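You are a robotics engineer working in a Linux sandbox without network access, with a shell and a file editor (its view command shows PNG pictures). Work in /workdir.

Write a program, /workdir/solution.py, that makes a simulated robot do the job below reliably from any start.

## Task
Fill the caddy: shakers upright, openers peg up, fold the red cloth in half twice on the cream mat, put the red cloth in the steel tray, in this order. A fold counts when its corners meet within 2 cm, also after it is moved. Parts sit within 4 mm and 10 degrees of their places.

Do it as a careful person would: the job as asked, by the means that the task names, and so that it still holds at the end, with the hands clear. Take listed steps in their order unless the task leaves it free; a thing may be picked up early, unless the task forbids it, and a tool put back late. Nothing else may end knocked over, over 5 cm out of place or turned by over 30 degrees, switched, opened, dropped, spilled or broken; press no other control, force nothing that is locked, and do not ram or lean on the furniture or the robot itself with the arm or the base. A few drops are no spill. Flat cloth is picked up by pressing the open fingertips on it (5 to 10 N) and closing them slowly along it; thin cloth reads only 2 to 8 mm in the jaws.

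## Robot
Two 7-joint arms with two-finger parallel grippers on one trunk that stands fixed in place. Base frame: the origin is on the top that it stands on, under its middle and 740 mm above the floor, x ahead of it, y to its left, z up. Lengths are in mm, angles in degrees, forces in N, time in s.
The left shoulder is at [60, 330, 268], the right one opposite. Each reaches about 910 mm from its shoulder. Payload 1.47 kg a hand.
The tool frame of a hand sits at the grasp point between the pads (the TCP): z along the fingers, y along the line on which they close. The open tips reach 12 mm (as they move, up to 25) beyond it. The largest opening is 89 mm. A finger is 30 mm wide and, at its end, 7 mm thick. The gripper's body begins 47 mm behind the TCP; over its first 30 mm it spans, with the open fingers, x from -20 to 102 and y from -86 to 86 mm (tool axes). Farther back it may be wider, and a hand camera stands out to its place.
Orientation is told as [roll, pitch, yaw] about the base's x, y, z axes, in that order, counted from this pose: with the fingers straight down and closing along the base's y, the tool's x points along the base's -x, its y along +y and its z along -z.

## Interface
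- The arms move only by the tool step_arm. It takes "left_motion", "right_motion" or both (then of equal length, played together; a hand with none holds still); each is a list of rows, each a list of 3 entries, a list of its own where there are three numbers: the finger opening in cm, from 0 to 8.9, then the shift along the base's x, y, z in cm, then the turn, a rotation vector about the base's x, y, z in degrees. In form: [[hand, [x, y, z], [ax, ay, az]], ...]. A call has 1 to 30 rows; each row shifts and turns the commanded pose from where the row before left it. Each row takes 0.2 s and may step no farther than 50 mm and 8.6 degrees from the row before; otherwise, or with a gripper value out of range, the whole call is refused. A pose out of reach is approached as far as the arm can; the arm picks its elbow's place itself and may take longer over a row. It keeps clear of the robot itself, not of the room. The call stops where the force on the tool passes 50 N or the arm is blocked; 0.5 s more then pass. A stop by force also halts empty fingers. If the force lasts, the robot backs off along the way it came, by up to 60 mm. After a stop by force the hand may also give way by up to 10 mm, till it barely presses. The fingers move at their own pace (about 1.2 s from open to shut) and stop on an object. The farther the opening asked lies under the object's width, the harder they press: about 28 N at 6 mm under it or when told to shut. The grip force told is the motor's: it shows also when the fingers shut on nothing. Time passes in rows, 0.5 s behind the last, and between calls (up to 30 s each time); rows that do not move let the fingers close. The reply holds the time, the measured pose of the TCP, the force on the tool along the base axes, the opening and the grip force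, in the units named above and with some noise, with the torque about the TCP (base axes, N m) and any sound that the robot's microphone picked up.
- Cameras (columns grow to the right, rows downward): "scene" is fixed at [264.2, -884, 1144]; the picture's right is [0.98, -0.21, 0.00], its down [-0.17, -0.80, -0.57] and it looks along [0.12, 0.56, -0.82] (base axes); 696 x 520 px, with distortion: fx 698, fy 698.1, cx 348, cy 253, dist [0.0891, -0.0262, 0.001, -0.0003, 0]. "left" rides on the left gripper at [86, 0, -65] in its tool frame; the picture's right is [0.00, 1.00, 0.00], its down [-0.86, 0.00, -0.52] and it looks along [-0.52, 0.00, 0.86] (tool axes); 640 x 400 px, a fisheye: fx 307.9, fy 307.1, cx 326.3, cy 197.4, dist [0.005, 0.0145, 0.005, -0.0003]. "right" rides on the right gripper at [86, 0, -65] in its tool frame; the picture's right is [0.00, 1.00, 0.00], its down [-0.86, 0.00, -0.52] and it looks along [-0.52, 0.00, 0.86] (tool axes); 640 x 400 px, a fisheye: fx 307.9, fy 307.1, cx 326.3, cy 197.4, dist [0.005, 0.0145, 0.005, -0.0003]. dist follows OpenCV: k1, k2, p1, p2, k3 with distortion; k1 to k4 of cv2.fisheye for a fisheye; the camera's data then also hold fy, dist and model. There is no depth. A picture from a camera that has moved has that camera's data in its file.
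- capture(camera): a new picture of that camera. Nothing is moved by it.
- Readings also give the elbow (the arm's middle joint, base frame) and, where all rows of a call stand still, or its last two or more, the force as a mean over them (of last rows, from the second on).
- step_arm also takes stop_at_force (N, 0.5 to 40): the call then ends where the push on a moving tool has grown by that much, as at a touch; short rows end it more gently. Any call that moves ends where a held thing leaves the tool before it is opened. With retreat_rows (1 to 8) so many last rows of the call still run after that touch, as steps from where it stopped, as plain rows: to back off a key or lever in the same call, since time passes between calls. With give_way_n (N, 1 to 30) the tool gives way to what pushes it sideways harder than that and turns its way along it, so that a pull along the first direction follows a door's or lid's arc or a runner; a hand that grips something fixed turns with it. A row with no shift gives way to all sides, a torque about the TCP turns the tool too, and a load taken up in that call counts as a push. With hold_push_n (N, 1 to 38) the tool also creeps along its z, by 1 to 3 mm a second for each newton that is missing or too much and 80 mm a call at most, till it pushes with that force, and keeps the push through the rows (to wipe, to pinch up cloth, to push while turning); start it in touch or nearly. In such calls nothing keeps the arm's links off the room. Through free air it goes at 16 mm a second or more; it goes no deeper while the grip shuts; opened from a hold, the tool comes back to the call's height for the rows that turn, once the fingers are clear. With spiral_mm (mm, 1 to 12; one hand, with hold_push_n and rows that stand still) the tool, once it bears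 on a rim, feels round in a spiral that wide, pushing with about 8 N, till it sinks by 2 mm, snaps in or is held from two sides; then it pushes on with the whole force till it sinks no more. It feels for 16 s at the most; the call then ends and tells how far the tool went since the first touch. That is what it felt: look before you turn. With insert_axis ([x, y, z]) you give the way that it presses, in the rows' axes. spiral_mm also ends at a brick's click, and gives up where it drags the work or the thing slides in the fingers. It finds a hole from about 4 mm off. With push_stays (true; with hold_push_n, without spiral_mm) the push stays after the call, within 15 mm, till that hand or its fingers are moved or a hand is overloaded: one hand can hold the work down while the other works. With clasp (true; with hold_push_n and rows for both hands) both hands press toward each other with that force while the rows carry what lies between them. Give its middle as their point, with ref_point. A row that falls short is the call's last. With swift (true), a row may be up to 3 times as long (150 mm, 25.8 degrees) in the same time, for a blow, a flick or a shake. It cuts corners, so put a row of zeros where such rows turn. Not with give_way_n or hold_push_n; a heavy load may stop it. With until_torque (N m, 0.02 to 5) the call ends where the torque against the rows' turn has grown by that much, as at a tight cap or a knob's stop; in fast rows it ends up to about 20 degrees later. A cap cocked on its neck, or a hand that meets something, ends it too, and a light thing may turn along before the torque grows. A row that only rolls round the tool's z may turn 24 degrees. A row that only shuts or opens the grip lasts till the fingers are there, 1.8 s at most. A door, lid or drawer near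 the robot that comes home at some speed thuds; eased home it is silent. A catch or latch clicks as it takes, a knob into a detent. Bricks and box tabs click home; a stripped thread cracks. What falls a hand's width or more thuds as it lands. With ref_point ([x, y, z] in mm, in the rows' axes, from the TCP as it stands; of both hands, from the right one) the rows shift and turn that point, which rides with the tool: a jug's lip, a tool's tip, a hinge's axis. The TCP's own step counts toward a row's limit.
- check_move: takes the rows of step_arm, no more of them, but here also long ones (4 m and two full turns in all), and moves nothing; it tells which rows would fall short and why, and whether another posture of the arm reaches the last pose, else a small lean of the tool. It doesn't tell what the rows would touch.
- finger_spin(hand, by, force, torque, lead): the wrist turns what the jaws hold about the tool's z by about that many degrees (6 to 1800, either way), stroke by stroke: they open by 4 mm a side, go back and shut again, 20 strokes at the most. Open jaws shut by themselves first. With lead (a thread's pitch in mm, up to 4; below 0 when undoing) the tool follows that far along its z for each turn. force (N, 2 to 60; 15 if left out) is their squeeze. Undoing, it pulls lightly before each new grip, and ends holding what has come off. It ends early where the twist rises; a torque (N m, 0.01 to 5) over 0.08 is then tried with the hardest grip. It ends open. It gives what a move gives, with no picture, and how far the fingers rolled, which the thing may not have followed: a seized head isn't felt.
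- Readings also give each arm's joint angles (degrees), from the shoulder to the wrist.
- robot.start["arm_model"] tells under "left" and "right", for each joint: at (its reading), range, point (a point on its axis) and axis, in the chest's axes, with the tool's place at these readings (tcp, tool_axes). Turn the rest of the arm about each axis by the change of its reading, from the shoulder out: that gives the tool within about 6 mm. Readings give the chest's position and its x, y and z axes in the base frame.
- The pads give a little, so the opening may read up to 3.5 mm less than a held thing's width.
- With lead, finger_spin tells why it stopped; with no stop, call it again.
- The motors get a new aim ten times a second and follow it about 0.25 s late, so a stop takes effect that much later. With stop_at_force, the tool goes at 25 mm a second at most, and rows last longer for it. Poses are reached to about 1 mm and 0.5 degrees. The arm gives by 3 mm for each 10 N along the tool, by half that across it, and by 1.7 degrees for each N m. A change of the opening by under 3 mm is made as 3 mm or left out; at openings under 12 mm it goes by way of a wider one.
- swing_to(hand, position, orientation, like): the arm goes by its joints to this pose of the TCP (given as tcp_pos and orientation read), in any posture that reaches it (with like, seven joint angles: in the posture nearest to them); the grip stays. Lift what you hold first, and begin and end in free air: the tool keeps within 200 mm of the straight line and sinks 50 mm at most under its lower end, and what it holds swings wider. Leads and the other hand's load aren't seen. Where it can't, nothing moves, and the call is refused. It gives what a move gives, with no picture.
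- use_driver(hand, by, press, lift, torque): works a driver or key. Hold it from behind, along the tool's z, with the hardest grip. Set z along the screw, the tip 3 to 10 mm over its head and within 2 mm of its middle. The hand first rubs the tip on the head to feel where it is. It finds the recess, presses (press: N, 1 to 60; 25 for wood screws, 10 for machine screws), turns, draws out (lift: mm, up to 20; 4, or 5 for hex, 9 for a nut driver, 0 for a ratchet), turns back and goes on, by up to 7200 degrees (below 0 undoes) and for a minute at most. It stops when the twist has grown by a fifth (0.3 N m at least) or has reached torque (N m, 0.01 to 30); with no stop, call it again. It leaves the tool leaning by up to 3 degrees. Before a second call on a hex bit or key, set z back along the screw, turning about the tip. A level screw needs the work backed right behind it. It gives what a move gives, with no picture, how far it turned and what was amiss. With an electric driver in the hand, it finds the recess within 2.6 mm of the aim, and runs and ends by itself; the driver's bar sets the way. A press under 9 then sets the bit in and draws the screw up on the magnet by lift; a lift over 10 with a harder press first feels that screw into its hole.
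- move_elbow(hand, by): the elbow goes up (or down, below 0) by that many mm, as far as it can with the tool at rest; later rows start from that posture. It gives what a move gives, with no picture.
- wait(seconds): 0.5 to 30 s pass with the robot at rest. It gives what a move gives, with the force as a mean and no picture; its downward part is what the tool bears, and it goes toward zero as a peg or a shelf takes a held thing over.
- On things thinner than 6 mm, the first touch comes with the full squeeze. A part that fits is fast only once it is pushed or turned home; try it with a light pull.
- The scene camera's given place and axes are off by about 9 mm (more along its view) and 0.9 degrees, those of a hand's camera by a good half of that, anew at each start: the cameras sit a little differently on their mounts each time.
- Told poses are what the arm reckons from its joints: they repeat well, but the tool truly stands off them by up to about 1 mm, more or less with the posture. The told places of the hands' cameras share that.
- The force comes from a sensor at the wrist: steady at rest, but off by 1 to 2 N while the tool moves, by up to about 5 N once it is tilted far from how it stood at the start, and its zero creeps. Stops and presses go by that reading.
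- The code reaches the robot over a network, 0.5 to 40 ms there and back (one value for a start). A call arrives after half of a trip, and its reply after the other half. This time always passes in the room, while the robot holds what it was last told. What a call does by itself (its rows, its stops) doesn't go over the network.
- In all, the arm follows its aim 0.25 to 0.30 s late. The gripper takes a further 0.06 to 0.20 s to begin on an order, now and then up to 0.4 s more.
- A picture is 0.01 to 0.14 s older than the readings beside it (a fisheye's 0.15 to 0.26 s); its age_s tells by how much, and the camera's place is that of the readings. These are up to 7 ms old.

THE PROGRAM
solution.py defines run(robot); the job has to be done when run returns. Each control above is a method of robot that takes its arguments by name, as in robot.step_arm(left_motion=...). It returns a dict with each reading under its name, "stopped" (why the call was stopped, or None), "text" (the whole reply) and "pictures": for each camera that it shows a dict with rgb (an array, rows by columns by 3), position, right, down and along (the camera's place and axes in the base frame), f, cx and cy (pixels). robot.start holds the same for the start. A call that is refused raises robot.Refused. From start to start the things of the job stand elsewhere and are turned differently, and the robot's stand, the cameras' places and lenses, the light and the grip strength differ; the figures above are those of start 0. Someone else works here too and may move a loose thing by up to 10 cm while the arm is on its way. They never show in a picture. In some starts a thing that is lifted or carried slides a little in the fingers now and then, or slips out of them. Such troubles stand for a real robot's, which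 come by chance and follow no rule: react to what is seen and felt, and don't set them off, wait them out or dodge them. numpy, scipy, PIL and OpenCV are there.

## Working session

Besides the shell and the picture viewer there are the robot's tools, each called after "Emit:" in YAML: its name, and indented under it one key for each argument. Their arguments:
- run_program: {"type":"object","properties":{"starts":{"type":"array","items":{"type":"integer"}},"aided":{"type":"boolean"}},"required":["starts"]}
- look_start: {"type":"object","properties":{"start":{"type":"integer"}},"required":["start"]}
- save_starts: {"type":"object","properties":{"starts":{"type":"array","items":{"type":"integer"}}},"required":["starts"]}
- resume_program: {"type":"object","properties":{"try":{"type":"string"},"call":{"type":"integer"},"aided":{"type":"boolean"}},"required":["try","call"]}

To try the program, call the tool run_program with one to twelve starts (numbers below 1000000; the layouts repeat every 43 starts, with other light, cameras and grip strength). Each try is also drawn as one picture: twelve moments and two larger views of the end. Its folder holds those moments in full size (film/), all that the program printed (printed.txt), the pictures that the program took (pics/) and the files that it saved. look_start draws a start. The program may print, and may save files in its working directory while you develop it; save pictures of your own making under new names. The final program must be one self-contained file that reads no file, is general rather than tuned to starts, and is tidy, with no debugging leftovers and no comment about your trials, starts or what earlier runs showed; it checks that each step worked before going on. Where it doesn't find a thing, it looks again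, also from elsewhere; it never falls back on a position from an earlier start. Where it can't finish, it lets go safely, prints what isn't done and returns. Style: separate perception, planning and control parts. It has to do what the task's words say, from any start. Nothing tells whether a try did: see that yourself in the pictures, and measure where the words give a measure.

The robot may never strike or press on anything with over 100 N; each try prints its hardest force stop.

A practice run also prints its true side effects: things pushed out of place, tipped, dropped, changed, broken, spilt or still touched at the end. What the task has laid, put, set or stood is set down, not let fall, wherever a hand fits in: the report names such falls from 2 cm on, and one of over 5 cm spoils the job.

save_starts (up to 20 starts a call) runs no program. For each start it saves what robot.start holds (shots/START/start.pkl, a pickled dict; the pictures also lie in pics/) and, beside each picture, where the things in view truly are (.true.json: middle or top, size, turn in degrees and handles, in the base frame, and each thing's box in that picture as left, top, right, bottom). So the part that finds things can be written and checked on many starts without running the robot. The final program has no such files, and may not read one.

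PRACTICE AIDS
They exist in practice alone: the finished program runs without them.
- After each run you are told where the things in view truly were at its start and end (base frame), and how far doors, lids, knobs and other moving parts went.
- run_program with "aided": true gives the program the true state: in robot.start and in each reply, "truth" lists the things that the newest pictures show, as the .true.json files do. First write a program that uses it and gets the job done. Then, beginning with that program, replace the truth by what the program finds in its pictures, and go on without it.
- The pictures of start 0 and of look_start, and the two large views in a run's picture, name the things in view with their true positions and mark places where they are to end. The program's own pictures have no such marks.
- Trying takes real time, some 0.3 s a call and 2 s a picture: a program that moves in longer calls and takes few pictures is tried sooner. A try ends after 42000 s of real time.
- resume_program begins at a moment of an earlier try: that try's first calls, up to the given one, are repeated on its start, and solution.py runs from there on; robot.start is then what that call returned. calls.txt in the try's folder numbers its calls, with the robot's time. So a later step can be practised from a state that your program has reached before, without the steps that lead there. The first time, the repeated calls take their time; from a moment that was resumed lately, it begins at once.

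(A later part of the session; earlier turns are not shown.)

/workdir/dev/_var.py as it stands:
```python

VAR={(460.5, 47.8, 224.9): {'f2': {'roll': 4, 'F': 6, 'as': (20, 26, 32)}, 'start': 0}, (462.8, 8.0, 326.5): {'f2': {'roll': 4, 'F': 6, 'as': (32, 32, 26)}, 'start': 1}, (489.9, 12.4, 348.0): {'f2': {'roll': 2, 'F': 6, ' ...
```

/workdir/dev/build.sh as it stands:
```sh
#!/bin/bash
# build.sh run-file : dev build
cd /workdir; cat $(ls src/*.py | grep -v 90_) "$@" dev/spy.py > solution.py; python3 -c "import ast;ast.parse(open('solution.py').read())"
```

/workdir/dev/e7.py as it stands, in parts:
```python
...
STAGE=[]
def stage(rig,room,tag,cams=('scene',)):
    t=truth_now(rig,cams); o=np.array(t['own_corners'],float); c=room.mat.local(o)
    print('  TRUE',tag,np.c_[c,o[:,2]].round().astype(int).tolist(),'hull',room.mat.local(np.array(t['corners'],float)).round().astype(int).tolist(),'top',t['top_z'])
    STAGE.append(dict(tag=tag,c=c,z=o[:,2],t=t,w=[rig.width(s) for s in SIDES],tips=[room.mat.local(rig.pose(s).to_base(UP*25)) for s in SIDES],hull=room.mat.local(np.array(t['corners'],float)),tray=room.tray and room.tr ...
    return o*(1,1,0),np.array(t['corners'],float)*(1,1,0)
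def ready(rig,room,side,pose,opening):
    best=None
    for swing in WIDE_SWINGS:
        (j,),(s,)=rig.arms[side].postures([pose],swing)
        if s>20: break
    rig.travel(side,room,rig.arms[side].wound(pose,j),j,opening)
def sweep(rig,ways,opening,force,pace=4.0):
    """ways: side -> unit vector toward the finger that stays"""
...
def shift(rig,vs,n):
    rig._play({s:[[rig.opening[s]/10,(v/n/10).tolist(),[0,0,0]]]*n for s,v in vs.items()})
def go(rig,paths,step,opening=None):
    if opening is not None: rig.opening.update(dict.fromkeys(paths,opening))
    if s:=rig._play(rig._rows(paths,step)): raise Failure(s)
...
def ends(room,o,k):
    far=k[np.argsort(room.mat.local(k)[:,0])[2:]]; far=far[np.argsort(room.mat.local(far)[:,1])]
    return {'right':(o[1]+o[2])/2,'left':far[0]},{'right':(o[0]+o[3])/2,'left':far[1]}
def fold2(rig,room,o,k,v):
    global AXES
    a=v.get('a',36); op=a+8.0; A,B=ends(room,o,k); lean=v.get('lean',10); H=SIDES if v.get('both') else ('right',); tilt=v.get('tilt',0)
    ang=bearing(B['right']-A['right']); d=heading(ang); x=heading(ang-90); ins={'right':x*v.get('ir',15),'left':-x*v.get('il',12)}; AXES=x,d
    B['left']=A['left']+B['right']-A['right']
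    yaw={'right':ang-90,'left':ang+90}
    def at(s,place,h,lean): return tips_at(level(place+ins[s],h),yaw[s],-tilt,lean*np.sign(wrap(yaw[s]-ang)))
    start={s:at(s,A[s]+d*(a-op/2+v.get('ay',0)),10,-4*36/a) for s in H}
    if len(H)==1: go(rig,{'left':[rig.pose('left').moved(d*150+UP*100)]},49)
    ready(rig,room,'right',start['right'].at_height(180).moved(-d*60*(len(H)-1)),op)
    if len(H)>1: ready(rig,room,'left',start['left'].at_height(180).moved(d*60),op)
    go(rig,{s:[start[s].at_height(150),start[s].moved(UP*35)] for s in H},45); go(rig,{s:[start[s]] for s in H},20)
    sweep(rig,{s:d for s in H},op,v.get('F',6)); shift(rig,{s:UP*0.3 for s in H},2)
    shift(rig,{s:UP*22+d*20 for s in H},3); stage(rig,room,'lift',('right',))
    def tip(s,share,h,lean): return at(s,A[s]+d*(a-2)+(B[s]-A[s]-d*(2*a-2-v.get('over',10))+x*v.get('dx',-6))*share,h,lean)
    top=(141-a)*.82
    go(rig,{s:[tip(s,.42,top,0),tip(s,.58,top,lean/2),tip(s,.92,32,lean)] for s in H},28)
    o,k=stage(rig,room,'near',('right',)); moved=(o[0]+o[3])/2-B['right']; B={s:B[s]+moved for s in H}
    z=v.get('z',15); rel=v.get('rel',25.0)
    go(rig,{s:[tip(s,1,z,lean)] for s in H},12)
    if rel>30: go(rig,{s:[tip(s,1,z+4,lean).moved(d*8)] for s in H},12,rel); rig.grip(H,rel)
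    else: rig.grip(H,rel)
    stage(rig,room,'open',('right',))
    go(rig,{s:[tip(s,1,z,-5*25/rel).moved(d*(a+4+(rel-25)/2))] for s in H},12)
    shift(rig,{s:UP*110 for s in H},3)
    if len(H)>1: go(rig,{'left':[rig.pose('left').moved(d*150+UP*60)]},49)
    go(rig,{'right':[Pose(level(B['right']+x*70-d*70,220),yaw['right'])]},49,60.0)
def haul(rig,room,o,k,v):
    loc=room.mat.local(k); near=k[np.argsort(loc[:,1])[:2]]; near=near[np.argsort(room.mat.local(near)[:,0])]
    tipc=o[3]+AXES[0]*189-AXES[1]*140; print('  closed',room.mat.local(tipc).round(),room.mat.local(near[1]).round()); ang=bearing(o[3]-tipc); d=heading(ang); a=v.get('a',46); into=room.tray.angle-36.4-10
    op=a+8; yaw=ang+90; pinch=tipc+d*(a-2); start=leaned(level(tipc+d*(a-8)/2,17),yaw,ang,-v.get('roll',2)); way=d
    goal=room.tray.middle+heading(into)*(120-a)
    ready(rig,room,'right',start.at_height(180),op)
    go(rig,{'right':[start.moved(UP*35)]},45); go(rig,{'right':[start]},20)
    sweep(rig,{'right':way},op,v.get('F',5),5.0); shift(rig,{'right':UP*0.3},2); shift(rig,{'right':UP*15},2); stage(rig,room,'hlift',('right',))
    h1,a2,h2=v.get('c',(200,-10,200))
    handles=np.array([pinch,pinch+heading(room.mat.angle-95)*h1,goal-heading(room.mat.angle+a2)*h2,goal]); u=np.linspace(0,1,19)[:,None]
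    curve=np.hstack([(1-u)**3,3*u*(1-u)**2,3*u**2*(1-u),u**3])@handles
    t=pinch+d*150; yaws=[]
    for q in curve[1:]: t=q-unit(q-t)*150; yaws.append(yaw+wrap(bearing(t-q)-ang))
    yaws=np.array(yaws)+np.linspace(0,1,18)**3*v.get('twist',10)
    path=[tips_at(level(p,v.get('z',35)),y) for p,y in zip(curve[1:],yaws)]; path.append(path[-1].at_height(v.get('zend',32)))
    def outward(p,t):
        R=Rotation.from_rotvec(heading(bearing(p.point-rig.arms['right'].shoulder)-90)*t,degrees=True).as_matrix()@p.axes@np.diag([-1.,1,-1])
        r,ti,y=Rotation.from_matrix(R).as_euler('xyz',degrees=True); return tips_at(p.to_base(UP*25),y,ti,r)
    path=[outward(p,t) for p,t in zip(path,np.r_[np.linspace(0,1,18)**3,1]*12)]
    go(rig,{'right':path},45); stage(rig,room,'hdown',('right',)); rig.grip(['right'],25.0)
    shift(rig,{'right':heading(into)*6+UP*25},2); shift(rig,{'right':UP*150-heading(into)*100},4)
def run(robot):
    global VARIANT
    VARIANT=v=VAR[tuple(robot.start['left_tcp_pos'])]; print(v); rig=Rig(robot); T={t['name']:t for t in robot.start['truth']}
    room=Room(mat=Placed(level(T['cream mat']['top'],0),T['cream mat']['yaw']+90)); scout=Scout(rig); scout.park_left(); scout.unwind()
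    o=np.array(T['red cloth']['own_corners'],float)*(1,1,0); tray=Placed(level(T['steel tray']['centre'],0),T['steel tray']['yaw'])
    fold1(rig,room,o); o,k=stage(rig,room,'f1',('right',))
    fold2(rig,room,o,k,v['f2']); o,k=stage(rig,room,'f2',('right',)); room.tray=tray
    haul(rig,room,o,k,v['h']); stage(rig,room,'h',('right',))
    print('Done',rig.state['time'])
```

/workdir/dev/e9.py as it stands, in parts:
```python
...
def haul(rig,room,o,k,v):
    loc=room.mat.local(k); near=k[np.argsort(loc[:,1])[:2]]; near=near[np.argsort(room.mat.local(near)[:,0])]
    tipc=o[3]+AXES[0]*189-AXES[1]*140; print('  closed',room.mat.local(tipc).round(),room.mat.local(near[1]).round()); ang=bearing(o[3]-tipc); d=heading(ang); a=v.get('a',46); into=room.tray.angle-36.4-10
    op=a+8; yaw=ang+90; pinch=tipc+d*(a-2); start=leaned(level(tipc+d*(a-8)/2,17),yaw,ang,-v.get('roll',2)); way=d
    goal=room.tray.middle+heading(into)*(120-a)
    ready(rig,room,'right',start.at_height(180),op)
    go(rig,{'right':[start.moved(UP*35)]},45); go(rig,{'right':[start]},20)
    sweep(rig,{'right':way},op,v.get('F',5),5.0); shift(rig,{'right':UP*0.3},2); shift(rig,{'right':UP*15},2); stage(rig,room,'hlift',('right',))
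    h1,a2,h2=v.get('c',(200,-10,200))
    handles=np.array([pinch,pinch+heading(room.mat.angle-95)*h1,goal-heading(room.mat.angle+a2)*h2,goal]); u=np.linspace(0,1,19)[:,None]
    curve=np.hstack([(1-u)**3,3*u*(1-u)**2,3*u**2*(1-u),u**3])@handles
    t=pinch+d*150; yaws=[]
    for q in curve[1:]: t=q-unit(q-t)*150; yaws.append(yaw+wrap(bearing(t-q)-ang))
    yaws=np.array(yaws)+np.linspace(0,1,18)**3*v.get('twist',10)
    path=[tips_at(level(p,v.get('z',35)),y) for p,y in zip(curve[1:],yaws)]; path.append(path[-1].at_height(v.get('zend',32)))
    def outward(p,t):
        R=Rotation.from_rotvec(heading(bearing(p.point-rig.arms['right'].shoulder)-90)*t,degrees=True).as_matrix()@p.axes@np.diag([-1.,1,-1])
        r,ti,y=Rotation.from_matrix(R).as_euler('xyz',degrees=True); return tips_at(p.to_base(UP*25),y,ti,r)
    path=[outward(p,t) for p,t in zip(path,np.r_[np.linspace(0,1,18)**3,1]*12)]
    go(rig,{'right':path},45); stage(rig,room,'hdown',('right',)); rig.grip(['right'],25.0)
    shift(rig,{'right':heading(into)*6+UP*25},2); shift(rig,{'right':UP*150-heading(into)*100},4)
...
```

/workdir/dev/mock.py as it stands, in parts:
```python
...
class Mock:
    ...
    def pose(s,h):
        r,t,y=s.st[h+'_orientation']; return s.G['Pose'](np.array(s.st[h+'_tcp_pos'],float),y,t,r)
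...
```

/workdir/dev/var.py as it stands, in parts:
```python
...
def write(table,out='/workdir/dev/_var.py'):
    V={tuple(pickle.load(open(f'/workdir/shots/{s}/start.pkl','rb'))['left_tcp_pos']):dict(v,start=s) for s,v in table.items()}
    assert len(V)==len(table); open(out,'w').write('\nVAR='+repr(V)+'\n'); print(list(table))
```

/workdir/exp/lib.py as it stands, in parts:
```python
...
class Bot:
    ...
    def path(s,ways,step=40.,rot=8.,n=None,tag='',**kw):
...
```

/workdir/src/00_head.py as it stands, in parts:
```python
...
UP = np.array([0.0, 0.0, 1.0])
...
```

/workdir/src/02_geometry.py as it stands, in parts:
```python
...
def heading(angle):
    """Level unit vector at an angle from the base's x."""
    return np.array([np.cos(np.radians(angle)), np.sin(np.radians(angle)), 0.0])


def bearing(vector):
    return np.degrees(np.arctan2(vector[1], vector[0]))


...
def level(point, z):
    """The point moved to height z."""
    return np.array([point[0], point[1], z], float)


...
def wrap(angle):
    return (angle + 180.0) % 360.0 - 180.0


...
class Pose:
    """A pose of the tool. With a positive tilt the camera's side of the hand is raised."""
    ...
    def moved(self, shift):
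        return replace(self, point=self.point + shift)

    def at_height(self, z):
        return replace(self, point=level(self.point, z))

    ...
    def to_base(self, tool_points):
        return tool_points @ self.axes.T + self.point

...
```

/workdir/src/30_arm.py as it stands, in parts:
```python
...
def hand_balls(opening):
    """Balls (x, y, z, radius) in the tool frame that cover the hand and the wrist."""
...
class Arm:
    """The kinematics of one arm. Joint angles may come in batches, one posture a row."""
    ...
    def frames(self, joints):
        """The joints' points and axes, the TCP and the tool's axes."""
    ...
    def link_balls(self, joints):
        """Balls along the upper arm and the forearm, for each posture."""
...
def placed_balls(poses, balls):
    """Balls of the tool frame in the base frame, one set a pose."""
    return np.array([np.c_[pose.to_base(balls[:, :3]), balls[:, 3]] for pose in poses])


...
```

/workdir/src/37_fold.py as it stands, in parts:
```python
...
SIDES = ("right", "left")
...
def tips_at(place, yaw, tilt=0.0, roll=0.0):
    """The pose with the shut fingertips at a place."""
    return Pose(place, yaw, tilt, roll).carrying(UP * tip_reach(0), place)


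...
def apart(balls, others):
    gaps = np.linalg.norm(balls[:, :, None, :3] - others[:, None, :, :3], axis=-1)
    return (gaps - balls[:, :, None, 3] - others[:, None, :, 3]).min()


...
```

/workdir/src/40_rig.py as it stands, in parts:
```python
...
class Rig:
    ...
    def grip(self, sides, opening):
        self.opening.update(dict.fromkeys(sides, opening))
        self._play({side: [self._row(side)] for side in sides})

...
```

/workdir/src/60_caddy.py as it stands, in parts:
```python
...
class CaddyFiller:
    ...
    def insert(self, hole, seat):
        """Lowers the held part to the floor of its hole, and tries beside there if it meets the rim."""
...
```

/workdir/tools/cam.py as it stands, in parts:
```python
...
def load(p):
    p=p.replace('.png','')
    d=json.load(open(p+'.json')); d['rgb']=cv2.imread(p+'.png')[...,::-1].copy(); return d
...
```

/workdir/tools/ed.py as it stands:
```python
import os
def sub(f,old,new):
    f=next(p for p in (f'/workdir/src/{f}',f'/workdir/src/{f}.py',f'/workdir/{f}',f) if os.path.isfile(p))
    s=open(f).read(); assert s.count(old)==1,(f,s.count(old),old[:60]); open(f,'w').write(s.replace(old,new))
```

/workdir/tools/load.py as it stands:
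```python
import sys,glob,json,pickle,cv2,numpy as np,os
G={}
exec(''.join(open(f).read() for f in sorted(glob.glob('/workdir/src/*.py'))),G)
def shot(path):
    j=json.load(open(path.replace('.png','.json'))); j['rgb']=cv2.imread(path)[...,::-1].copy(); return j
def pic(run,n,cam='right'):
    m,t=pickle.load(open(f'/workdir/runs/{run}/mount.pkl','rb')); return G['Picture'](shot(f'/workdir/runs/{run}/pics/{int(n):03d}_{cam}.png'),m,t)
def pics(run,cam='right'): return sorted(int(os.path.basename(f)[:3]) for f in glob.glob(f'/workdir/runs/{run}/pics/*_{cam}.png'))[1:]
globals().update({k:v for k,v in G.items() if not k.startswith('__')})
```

```bash
cd /workdir; python3 - <<'E'
s=open('dev/e7.py').read()
a=s.index('def fold2('); b=s.index('def haul('); c=s.index('def run(')
new='''def fold2(rig,room,o,k,v):
    global AXES
    a=v.get('a',30); op=a+v.get('gap',10); A,B=ends(room,o,k); lean=v.get('lean',15); over=v.get('over',4); rad=v.get('rad',.95); dx=v.get('dx',-3)
    ang=bearing(B['right']-A['right']); d=heading(ang); x=heading(ang-90); AXES=x,d
    ins={'right':x*v.get('ir',20),'left':A['left']-A['right']-x*v.get('il',18)}; yaw={'right':ang-90,'left':ang+90}; A=A['right']
    def at(s,place,h,lean): return tips_at(level(place+ins[s],h),yaw[s],0,lean*np.sign(wrap(yaw[s]-ang)))
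    start={s:at(s,A+d*(a-op/2),11,-v.get('roll',8)) for s in SIDES}
    ready(rig,room,'right',start['right'].at_height(180).moved(-d*60),op); ready(rig,room,'left',start['left'].at_height(180).moved(d*60),op)
    go(rig,{s:[start[s].at_height(150),start[s].moved(UP*30)] for s in SIDES},45); go(rig,{s:[start[s]] for s in SIDES},20); stage(rig,room,'pre')
    sweep(rig,{s:d for s in SIDES},op,v.get('F',6)); shift(rig,{s:UP*0.3 for s in SIDES},2)
    shift(rig,{s:UP*27 for s in SIDES},3); o,k=stage(rig,room,'l0',('right',))
    tip=level(rig.pose('right').to_base(UP*25),0); B=(o[0]+o[3])/2; p=283-((B-tip)@d+5); STAGE[-1].update(a=a,p=p)
    p=float(np.clip(p,14,40)) if v.get('usep') else 18.0; R=141.5-p
    def arc(s,angle,r,lean): return at(s,B-d*(141.5+r*np.cos(np.radians(angle)))+x*dx*angle/180,8+r*np.sin(np.radians(angle)),lean)
    go(rig,{s:[arc(s,t,R*rad*f,lean*max(t-60,0)/70) for t,f in((35,1.03),(60,1),(90,.95),(115,.93),(135,.95))] for s in SIDES},28)
    o,k=stage(rig,room,'top',('right',))
    if v.get('aim',1): B=(o[0]+o[3])/2
    go(rig,{s:[at(s,B-d*(p+8-over)+x*dx,34,lean)] for s in SIDES},20)
    o,k=stage(rig,room,'near',('right',))
    go(rig,{s:[at(s,B-d*(p-over)+x*dx,v.get('z',15),lean)] for s in SIDES},12); rig.grip(SIDES,25.0); stage(rig,room,'open',('right',))
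    go(rig,{s:[at(s,B+d*12+x*dx,18,0)] for s in SIDES},12); shift(rig,{s:UP*110 for s in SIDES},3)
    go(rig,{'left':[rig.pose('left').moved(d*150+UP*60)]},49)
    go(rig,{'right':[Pose(level(B+x*70-d*70,220),yaw['right'])]},49,60.0)
'''
open('dev/e10.py','w').write(s[:a]+new+s[b:])
import sys; sys.path.insert(0,'dev'); from var import write
V={0:(dict(),dict(roll=8)),1:(dict(roll=11),dict(roll=11)),3:(dict(a=24,roll=10),dict(roll=8,a=36)),8:(dict(roll=6),dict(roll=10,a=36)),
11:(dict(a=24,aim=0),dict(roll=6)),15:(dict(ir=28,il=15,aim=0),dict(roll=8,a=28)),16:(dict(a=34,usep=1),dict(roll=8,twist=20)),30:(dict(roll=11,a=27,F=10,rad=.88),dict(roll=8,z=45)),
31:(dict(ir=14,aim=0,rad=1.0),dict(roll=12,a=40)),32:(dict(F=3.5,over=10),dict(roll=8,a=40,F=8)),33:(dict(roll=14,a=27,aim=0,over=0),dict(roll=8,a=54)),37:(dict(ir=28,il=15,roll=10,over=8,aim=0),dict(roll=6,a=40))}
write({s:dict(f2=v[0],h=v[1]) for s,v in V.items()})
E
grep -n "start=leaned" dev/e10.py; dev/build.sh dev/_var.py dev/e10.py; python3 dev/mock.py 0 33 2>&1 | tail -5
```

```text
[0, 1, 3, 8, 11, 15, 16, 30, 31, 32, 33, 37]
76:    op=a+8; yaw=ang+90; pinch=tipc+d*(a-2); start=leaned(level(tipc+d*(a-8)/2,17),yaw,ang,-v.get('roll',2)); way=d

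0 ['MOCK short right Pose(point=array([ 417.02299706, -104.55029006,   65.75670172]), yaw=np.float64(-0.20317567146634768), tilt=np.float64(0.0), roll=np.', 'MOCK short right Pose(point=array([ 417.01149853, -104.57514503,   50.77835086]), yaw=np.float64(-0.2015878357331736), tilt=np.float64(0.0), roll=np.f', 'MOCK short right Pose(point=array([ 417.02299706, -104.55029006,   35.75670172]), yaw=np.float64(-0.20317567146634768), tilt=np.float64(0.0), roll=np.']
Done 75.30000000000003

33 ['MOCK short left Pose(point=array([ 571.00880799, -108.48423342,  150.        ]), yaw=np.float64(179.79682432853363), tilt=np.float64(2.544443745170813', 'MOCK short right Pose(point=array([ 417.00856907, -108.61898435,   65.25739316]), yaw=np.float64(-0.20317567146635246), tilt=np.float64(-1.27222187258', 'MOCK short right Pose(point=array([ 417.00428453, -108.60949217,   50.27869658]), yaw=np.float64(-0.20158783573317438), tilt=np.float64(0.0), roll=np.']
```

```bash
cd /workdir; python3 - <<'E'
import sys; sys.path.insert(0,'tools')
from ed import sub
sub('dev/e10.py',"shift(rig,{'right':UP*15},2); stage(rig,room,'hlift',('right',))","shift(rig,{'right':UP*15},2); o,k=stage(rig,room,'hlift',('right',))\n    pinch=level(rig.pose('right').to_base(UP*25),0); p=float(np.clip(235-np.linalg.norm(o[3]-pinch),15,55)); goal=room.tray.middle+heading(into)*(120-p); print('  HAULP',p); STAGE[-1]['hp']=p")
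E
dev/build.sh dev/_var.py dev/e10.py; python3 dev/mock.py 0 >/dev/null; grep MOCK /tmp/mock/out.txt | sed 's/.*roll=np.float64//' | head -40 | cut -c1-100; grep -v MOCK /tmp/mock/out.txt | sed -n 18,34p | cut -c1-250; python3 -c "
import pickle;d=pickle.load(open('shots/0/start.pkl','rb'));print(d['arm_model']['right']['range'])"
```

```text
(7.999999999999996)) [  95.   14.  -63.  140.   35.   34. -177.]
(7.999999999999998)) [  91.   17.  -59.  140.   41.   33. -181.]
(7.999999999999996)) [  87.   20.  -55.  140.   45.   32. -184.]
(8.0)) [  87.   20.  -55.  140.   45.   32. -184.]
(8.0)) [  87.   20.  -55.  140.   45.   32. -184.]
(8.0)) [  87.   20.  -55.  140.   45.   32. -184.]
(8.0)) [  87.   20.  -55.  140.   45.   32. -184.]
(8.0)) [  87.   20.  -55.  140.   45.   32. -184.]
(8.0)) [  88.   20.  -55.  139.   46.   32. -184.]
(8.0)) [  88.   20.  -54.  139.   46.   32. -184.]
(8.0)) [  88.   20.  -54.  139.   46.   33. -184.]
(8.0)) [  88.   20.  -54.  139.   46.   33. -184.]
(8.0)) [  88.   20.  -54.  139.   46.   33. -184.]
(8.0)) [  88.   21.  -54.  138.   46.   33. -183.]
(8.0)) [  88.   21.  -54.  138.   46.   33. -183.]
(8.0)) [  88.   21.  -54.  138.   46.   33. -183.]
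(8.0)) [  88.   21.  -53.  138.   46.   33. -183.]
(8.0)) [  88.   21.  -53.  138.   46.   33. -183.]
(8.0)) [  88.   21.  -53.  138.   46.   33. -183.]
(8.0)) [  90.   19.  -56.  138.   43.   34. -181.]
(8.0)) [  92.   18.  -58.  138.   41.   34. -179.]
(8.0)) [  94.   16.  -60.  138.   38.   35. -176.]
  TRUE f1 [[-35, 141, 4], [-33, -141, 4], [-31, -141, 4], [-27, 141, 4]] hull [[-35, 141], [-33, -141], [160, -141], [160, 141]] top 19
#17 [29.8] step_arm30  r p[471.2, -165.1, 177.4] o[6.6, 0.0, -46.6] F[0.0, 0.0, 0.0] w40.0 g0.0 j[9, -6, 12, 134, 5, 46, -116] (0s)
#18 [31.9] step_arm8  r p[416.8, -164.6, 180.0] o[8.0, -0.0, -0.2] F[0.0, 0.0, 0.0] w40.0 g0.0 j[14, -13, 7, 140, 12, 51, -166] (0s)
#19 [31.9] swing_to {'hand': 'right', 'position': [416.8, -164.6, 180.0], 'like': [46.03, -14.57, -23.9, 140.3, 1.99, 49.97, -158.38], 'orientation': [8.0, 0.0, -0.2]} r p[416.8, -164.6, 180.0] o[8.0, 0.0, -0.2] F[0.0, 0.0, 0.0] w40.0 g0.0 j[46, -15,
#20 [31.9] swing_to {'hand': 'right', 'position': [416.8, -164.6, 180.0], 'like': [78.97, -23.54, -55.0, 139.9, -15.29, 51.5, -144.78], 'orientation': [8.0, 0.0, -0.2]} r p[416.8, -164.6, 180.0] o[8.0, 0.0, -0.2] F[0.0, 0.0, 0.0] w40.0 g0.0 j[79, -24
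#21 [35.6] step_arm16  l p[571.2, -44.4, 180.0] o[-8.0, 0.0, 179.8] F[0.0, 0.0, 0.0] w40.0 g0.1 j[29, 41, 15, 67, -16, 79, 45] (0s)
#22 [35.6] swing_to {'hand': 'left', 'position': [571.2, -44.4, 180.0], 'like': [38.51, 40.06, 0.0, 67.13, -6.42, 77.87, 39.93], 'orientation': [-8.0, 0.0, 179.8]} l p[571.2, -44.4, 180.0] o[-8.0, 0.0, 179.8] F[0.0, 0.0, 0.0] w40.0 g0.1 j[38, 40, 0, 
#23 [36.9] step_arm4  l p[571.0, -104.4, 65.8] o[-8.0, 0.0, 179.8] F[0.0, 0.0, 0.0] w40.0 g0.1 j[42, 56, 0, 57, -7, 72, 45] | r p[417.0, -104.6, 65.8] o[8.0, 0.0, -0.2] F[0.0, 0.0, 0.0] w40.0 g0.0 j[95, 14, -63, 140, 35, 34, -177] (0s)
#24 [37.8] step_arm2  l p[571.0, -104.4, 35.8] o[-8.0, 0.0, 179.8] F[0.0, 0.0, 0.0] w40.0 g0.1 j[42, 59, 0, 58, -7, 68, 45] | r p[417.0, -104.6, 35.8] o[8.0, 0.0, -0.2] F[0.0, 0.0, 0.0] w40.0 g0.0 j[87, 20, -55, 140, 46, 32, -184] (0s)
#25 capture scene
  TRUE pre [[-35, 141, 4], [-33, -141, 4], [-31, -141, 4], [-27, 141, 4]] hull [[-35, 141], [-33, -141], [160, -141], [160, 141]] top 19
#26 [41.1] step_arm14 {'hold_push_n': 6} l p[571.1, -86.9, 35.9] o[-8.0, 0.0, 179.8] F[0.0, 0.0, 0.0] w4.5 g0.1 j[41, 55, 0, 65, -7, 66, 44] | r p[417.1, -87.1, 35.9] o[8.0, 0.0, -0.2] F[0.0, 0.0, 0.0] w4.5 g0.0 j[88, 21, -53, 138, 46, 33, -183] (0s)
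#27 [42.0] step_arm2  l p[571.1, -86.9, 36.2] o[-8.0, 0.0, 179.8] F[0.0, 0.0, 0.0] w4.5 g0.1 j[41, 55, 0, 65, -7, 66, 44] | r p[417.1, -87.1, 36.2] o[8.0, 0.0, -0.2] F[0.0, 0.0, 0.0] w4.5 g0.0 j[88, 21, -54, 138, 46, 33, -183] (0s)
#28 [43.1] step_arm3  l p[571.1, -86.9, 63.2] o[-8.0, 0.0, 179.8] F[0.0, 0.0, 0.0] w4.5 g0.1 j[41, 53, 0, 64, -7, 68, 44] | r p[417.1, -87.1, 63.2] o[8.0, 0.0, -0.2] F[0.0, 0.0, 0.0] w4.5 g0.0 j[94, 16, -60, 138, 38, 35, -176] (0s)
#29 capture right
  TRUE l0 [[-35, 141, 4], [-33, -141, 4], [-31, -141, 4], [-27, 141, 4]] hull [[-35, 141], [-33, -141], [160, -141], [160, 141]] top 19
#30 [45.8] step_arm11  l p[569.6, 115.3, 110.8] o[16.1, 0.0, 179.8] F[0.0, 0.0, 0.0] w4.5 g0.1 j[12, 21, 7, 112, 19, 44, 5] | r p[415.6, 115.2, 110.8] o[-16.1, -0.0, -0.2] F[0.0, 0.0, 0.0] w4.5 g0.0 j[91, 49, -52, 83, 26, 77, -143] (0s)
[[-175.0, 175.0], [-116.0, 118.0], [-175.0, 175.0], [-3.0, 181.0], [-175.0, 175.0], [-95.0, 178.0], [-175.0, 175.0]]
```

```bash
cd /workdir; cat > /tmp/a.py <<'E'
import sys; sys.path.insert(0,'/workdir/tools')
from load import *
np.set_printoptions(precision=2,suppress=True,linewidth=150)
d=pickle.load(open('shots/0/start.pkl','rb'))
for s in SIDES:
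    a=Arm(d,s); P,A,t,T=a.frames(np.zeros((1,7))); print(s,a.sense,a.limits.tolist()); print(np.c_[P[0],A[0]],t)
E
python3 /tmp/a.py; grep -h -i "near the other\|blocked" runs/01[3-8]*/out.txt | cut -c1-330 | head
```

```text
right 1.0 [[-175.0, 175.0], [-116.0, 118.0], [-175.0, 175.0], [-3.0, 181.0], [-175.0, 175.0], [-95.0, 178.0], [-175.0, 175.0]]
[[  59.9  -329.8   267.9     0.      0.      1.  ]
 [  59.9  -329.8   267.9     0.      1.      0.  ]
 [  59.89 -329.82  560.92   -0.      0.      1.  ]
 [ 112.39 -329.75  560.91   -0.      1.      0.  ]
 [  34.81 -329.83  903.39   -0.     -0.      1.  ]
 [  34.81 -329.83  903.39   -0.      1.      0.  ]
 [ -41.25 -329.8  1000.39   -0.     -0.      1.  ]] [[ -41.28 -329.76 1150.19]]
left -1.0 [[-175.0, 175.0], [-116.0, 118.0], [-175.0, 175.0], [-3.0, 181.0], [-175.0, 175.0], [-95.0, 178.0], [-175.0, 175.0]]
[[  59.9   330.2   267.9     0.      0.     -1.  ]
 [  59.9   330.2   267.9    -0.      1.      0.  ]
 [  59.92  330.22  560.95    0.      0.     -1.  ]
 [ 112.46  330.19  560.98   -0.      1.     -0.  ]
 [  35.04  330.24  903.46    0.     -0.     -1.  ]
 [  35.04  330.24  903.46    0.      1.     -0.  ]
 [ -41.    330.23 1000.4     0.     -0.     -1.  ]] [[ -41.08  330.23 1150.2 ]]
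#29 [73.0] step_arm12  l p[559.7, -41.7, 124.0] o[-0.2, -0.3, 178.2] F[-1.5, -0.5, -1.0] w2.0 g6.2 j[71, 46, -49, 83, 36, 68, 15] | r p[407.3, -36.9, 126.6] o[-0.3, 0.0, -1.8] F[0.9, -0.5, -0.9] w3.2 g11.9 j[36, 5, 4, 129, -1, 46, -137] (38s) STOP stopped in row 11 (left hand): the arm was blocked (arm near the other arm) NOTE [
<run_path>.Failure: stopped in row 11 (left hand): the arm was blocked (arm near the other arm); the commanded pose is now the measured one
!! <run_path>.Failure: stopped in row 11 (left hand): the arm was blocked (arm near the other arm); the commanded pose is now the measured one
```

```bash
cd /workdir; cat > /tmp/a.py <<'E'
import sys; sys.path.insert(0,'/workdir/tools')
from load import *
np.set_printoptions(precision=1,suppress=True,linewidth=150)
d=pickle.load(open('shots/0/start.pkl','rb')); A={s:Arm(d,s) for s in SIDES}
def balls(r,s):
    ro,t,y=r[s+'_orientation']; p=Pose(np.array(r[s+'_tcp_pos']),y,t,ro); j=np.array([r[s+'_joint angles']])
    P=A[s].frames(j)[0][0]; 
    fore=np.array([np.r_[P[3]+u*(P[5]-P[3]),0] for u in np.linspace(0,1,21)]); wr=np.array([np.r_[p.to_base(UP*z),0] for z in np.linspace(-250,-100,11)])
    return placed_balls([p],hand_balls(r[s+'_width'])),A[s].link_balls(j),fore[None],wr[None]
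out=[]
for f in sorted(glob.glob('runs/01[3-8]*/log.pkl')):
    best=None
    for n,name,kw,r in pickle.load(open(f,'rb')):
        if name!='step_arm': continue
        R,L=balls(r,'right'),balls(r,'left')
        v=(min(apart(R[1],L[1]),apart(R[0],L[1]),apart(R[1],L[0])),apart(R[0],L[0]),apart(R[2],L[2]),apart(R[3],L[2]),apart(R[2],L[3]),apart(R[3],L[3]))
        if r['stopped'] and 'other arm' in r['stopped']: print('BLOCK',f,np.array(v))
        elif best is None or v[0]<best[0]: best=v
    out.append((best,f))
for b,f in sorted(out)[:8]: print(np.array(b),f)
E
python3 /tmp/a.py
```

```text
BLOCK runs/018_start8/log.pkl [-39.8  15.  117.8  48.2 215.4 153. ]
[-64.1  18.5  88.2  25.7 212.3 156.5] runs/018_start3/log.pkl
[-62.8  18.5  89.5  26.2 208.6 156.5] runs/018_start0/log.pkl
[-62.6  16.9  92.   26.4 208.8 154.9] runs/018_start30/log.pkl
[-61.8  16.3  93.1  27.1 211.4 154.2] runs/018_start32/log.pkl
[-61.5  17.   97.7  27.2 201.7 155. ] runs/018_start15/log.pkl
[-59.1  16.8  93.9  29.1 208.6 154.8] runs/018_start37/log.pkl
[-58.4  16.5  96.8  30.6 212.6 154.6] runs/018_start33/log.pkl
[-58.3  17.2  93.3  28.8 208.7 154.9] runs/018_start16/log.pkl
```

```bash
cd /workdir; ls; ls src dev tools; wc -l src/*.py dev/*.py; cat dev/build.sh
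```

```text
dev
exp
pics
runs
shots
solution.py
src
start0
tools
view
dev:
_var.py
build.sh
data.py
e10.py
e5.py
e6.py
e7.py
e8.py
e9.py
mock.py
r1.py
r3.py
rig0.py
s1.py
spy.py
var.py

src:
00_head.py
02_geometry.py
05_things.py
20_camera.py
25_find.py
30_arm.py
35_plan.py
37_fold.py
40_rig.py
50_scout.py
60_caddy.py
70_cloth.py

tools:
cam.py
clog.py
cm.py
ed.py
folds.py
gr.py
load.py
mkvar.py
mont.py
moved.py
st.py
summ.py
tr.py
v.sh
    19 src/00_head.py
    65 src/02_geometry.py
   119 src/05_things.py
   169 src/20_camera.py
   321 src/25_find.py
   219 src/30_arm.py
   203 src/35_plan.py
   147 src/37_fold.py
   117 src/40_rig.py
   128 src/50_scout.py
   186 src/60_caddy.py
    58 src/70_cloth.py
     2 dev/_var.py
    17 dev/data.py
   103 dev/e10.py
    95 dev/e5.py
   100 dev/e6.py
   106 dev/e7.py
   108 dev/e8.py
   108 dev/e9.py
    39 dev/mock.py
     9 dev/r1.py
    28 dev/r3.py
    42 dev/rig0.py
    34 dev/s1.py
    37 dev/spy.py
     4 dev/var.py
  2583 total
#!/bin/bash
# build.sh run-file : dev build
cd /workdir; cat $(ls src/*.py | grep -v 90_) "$@" dev/spy.py > solution.py; python3 -c "import ast;ast.parse(open('solution.py').read())"
```

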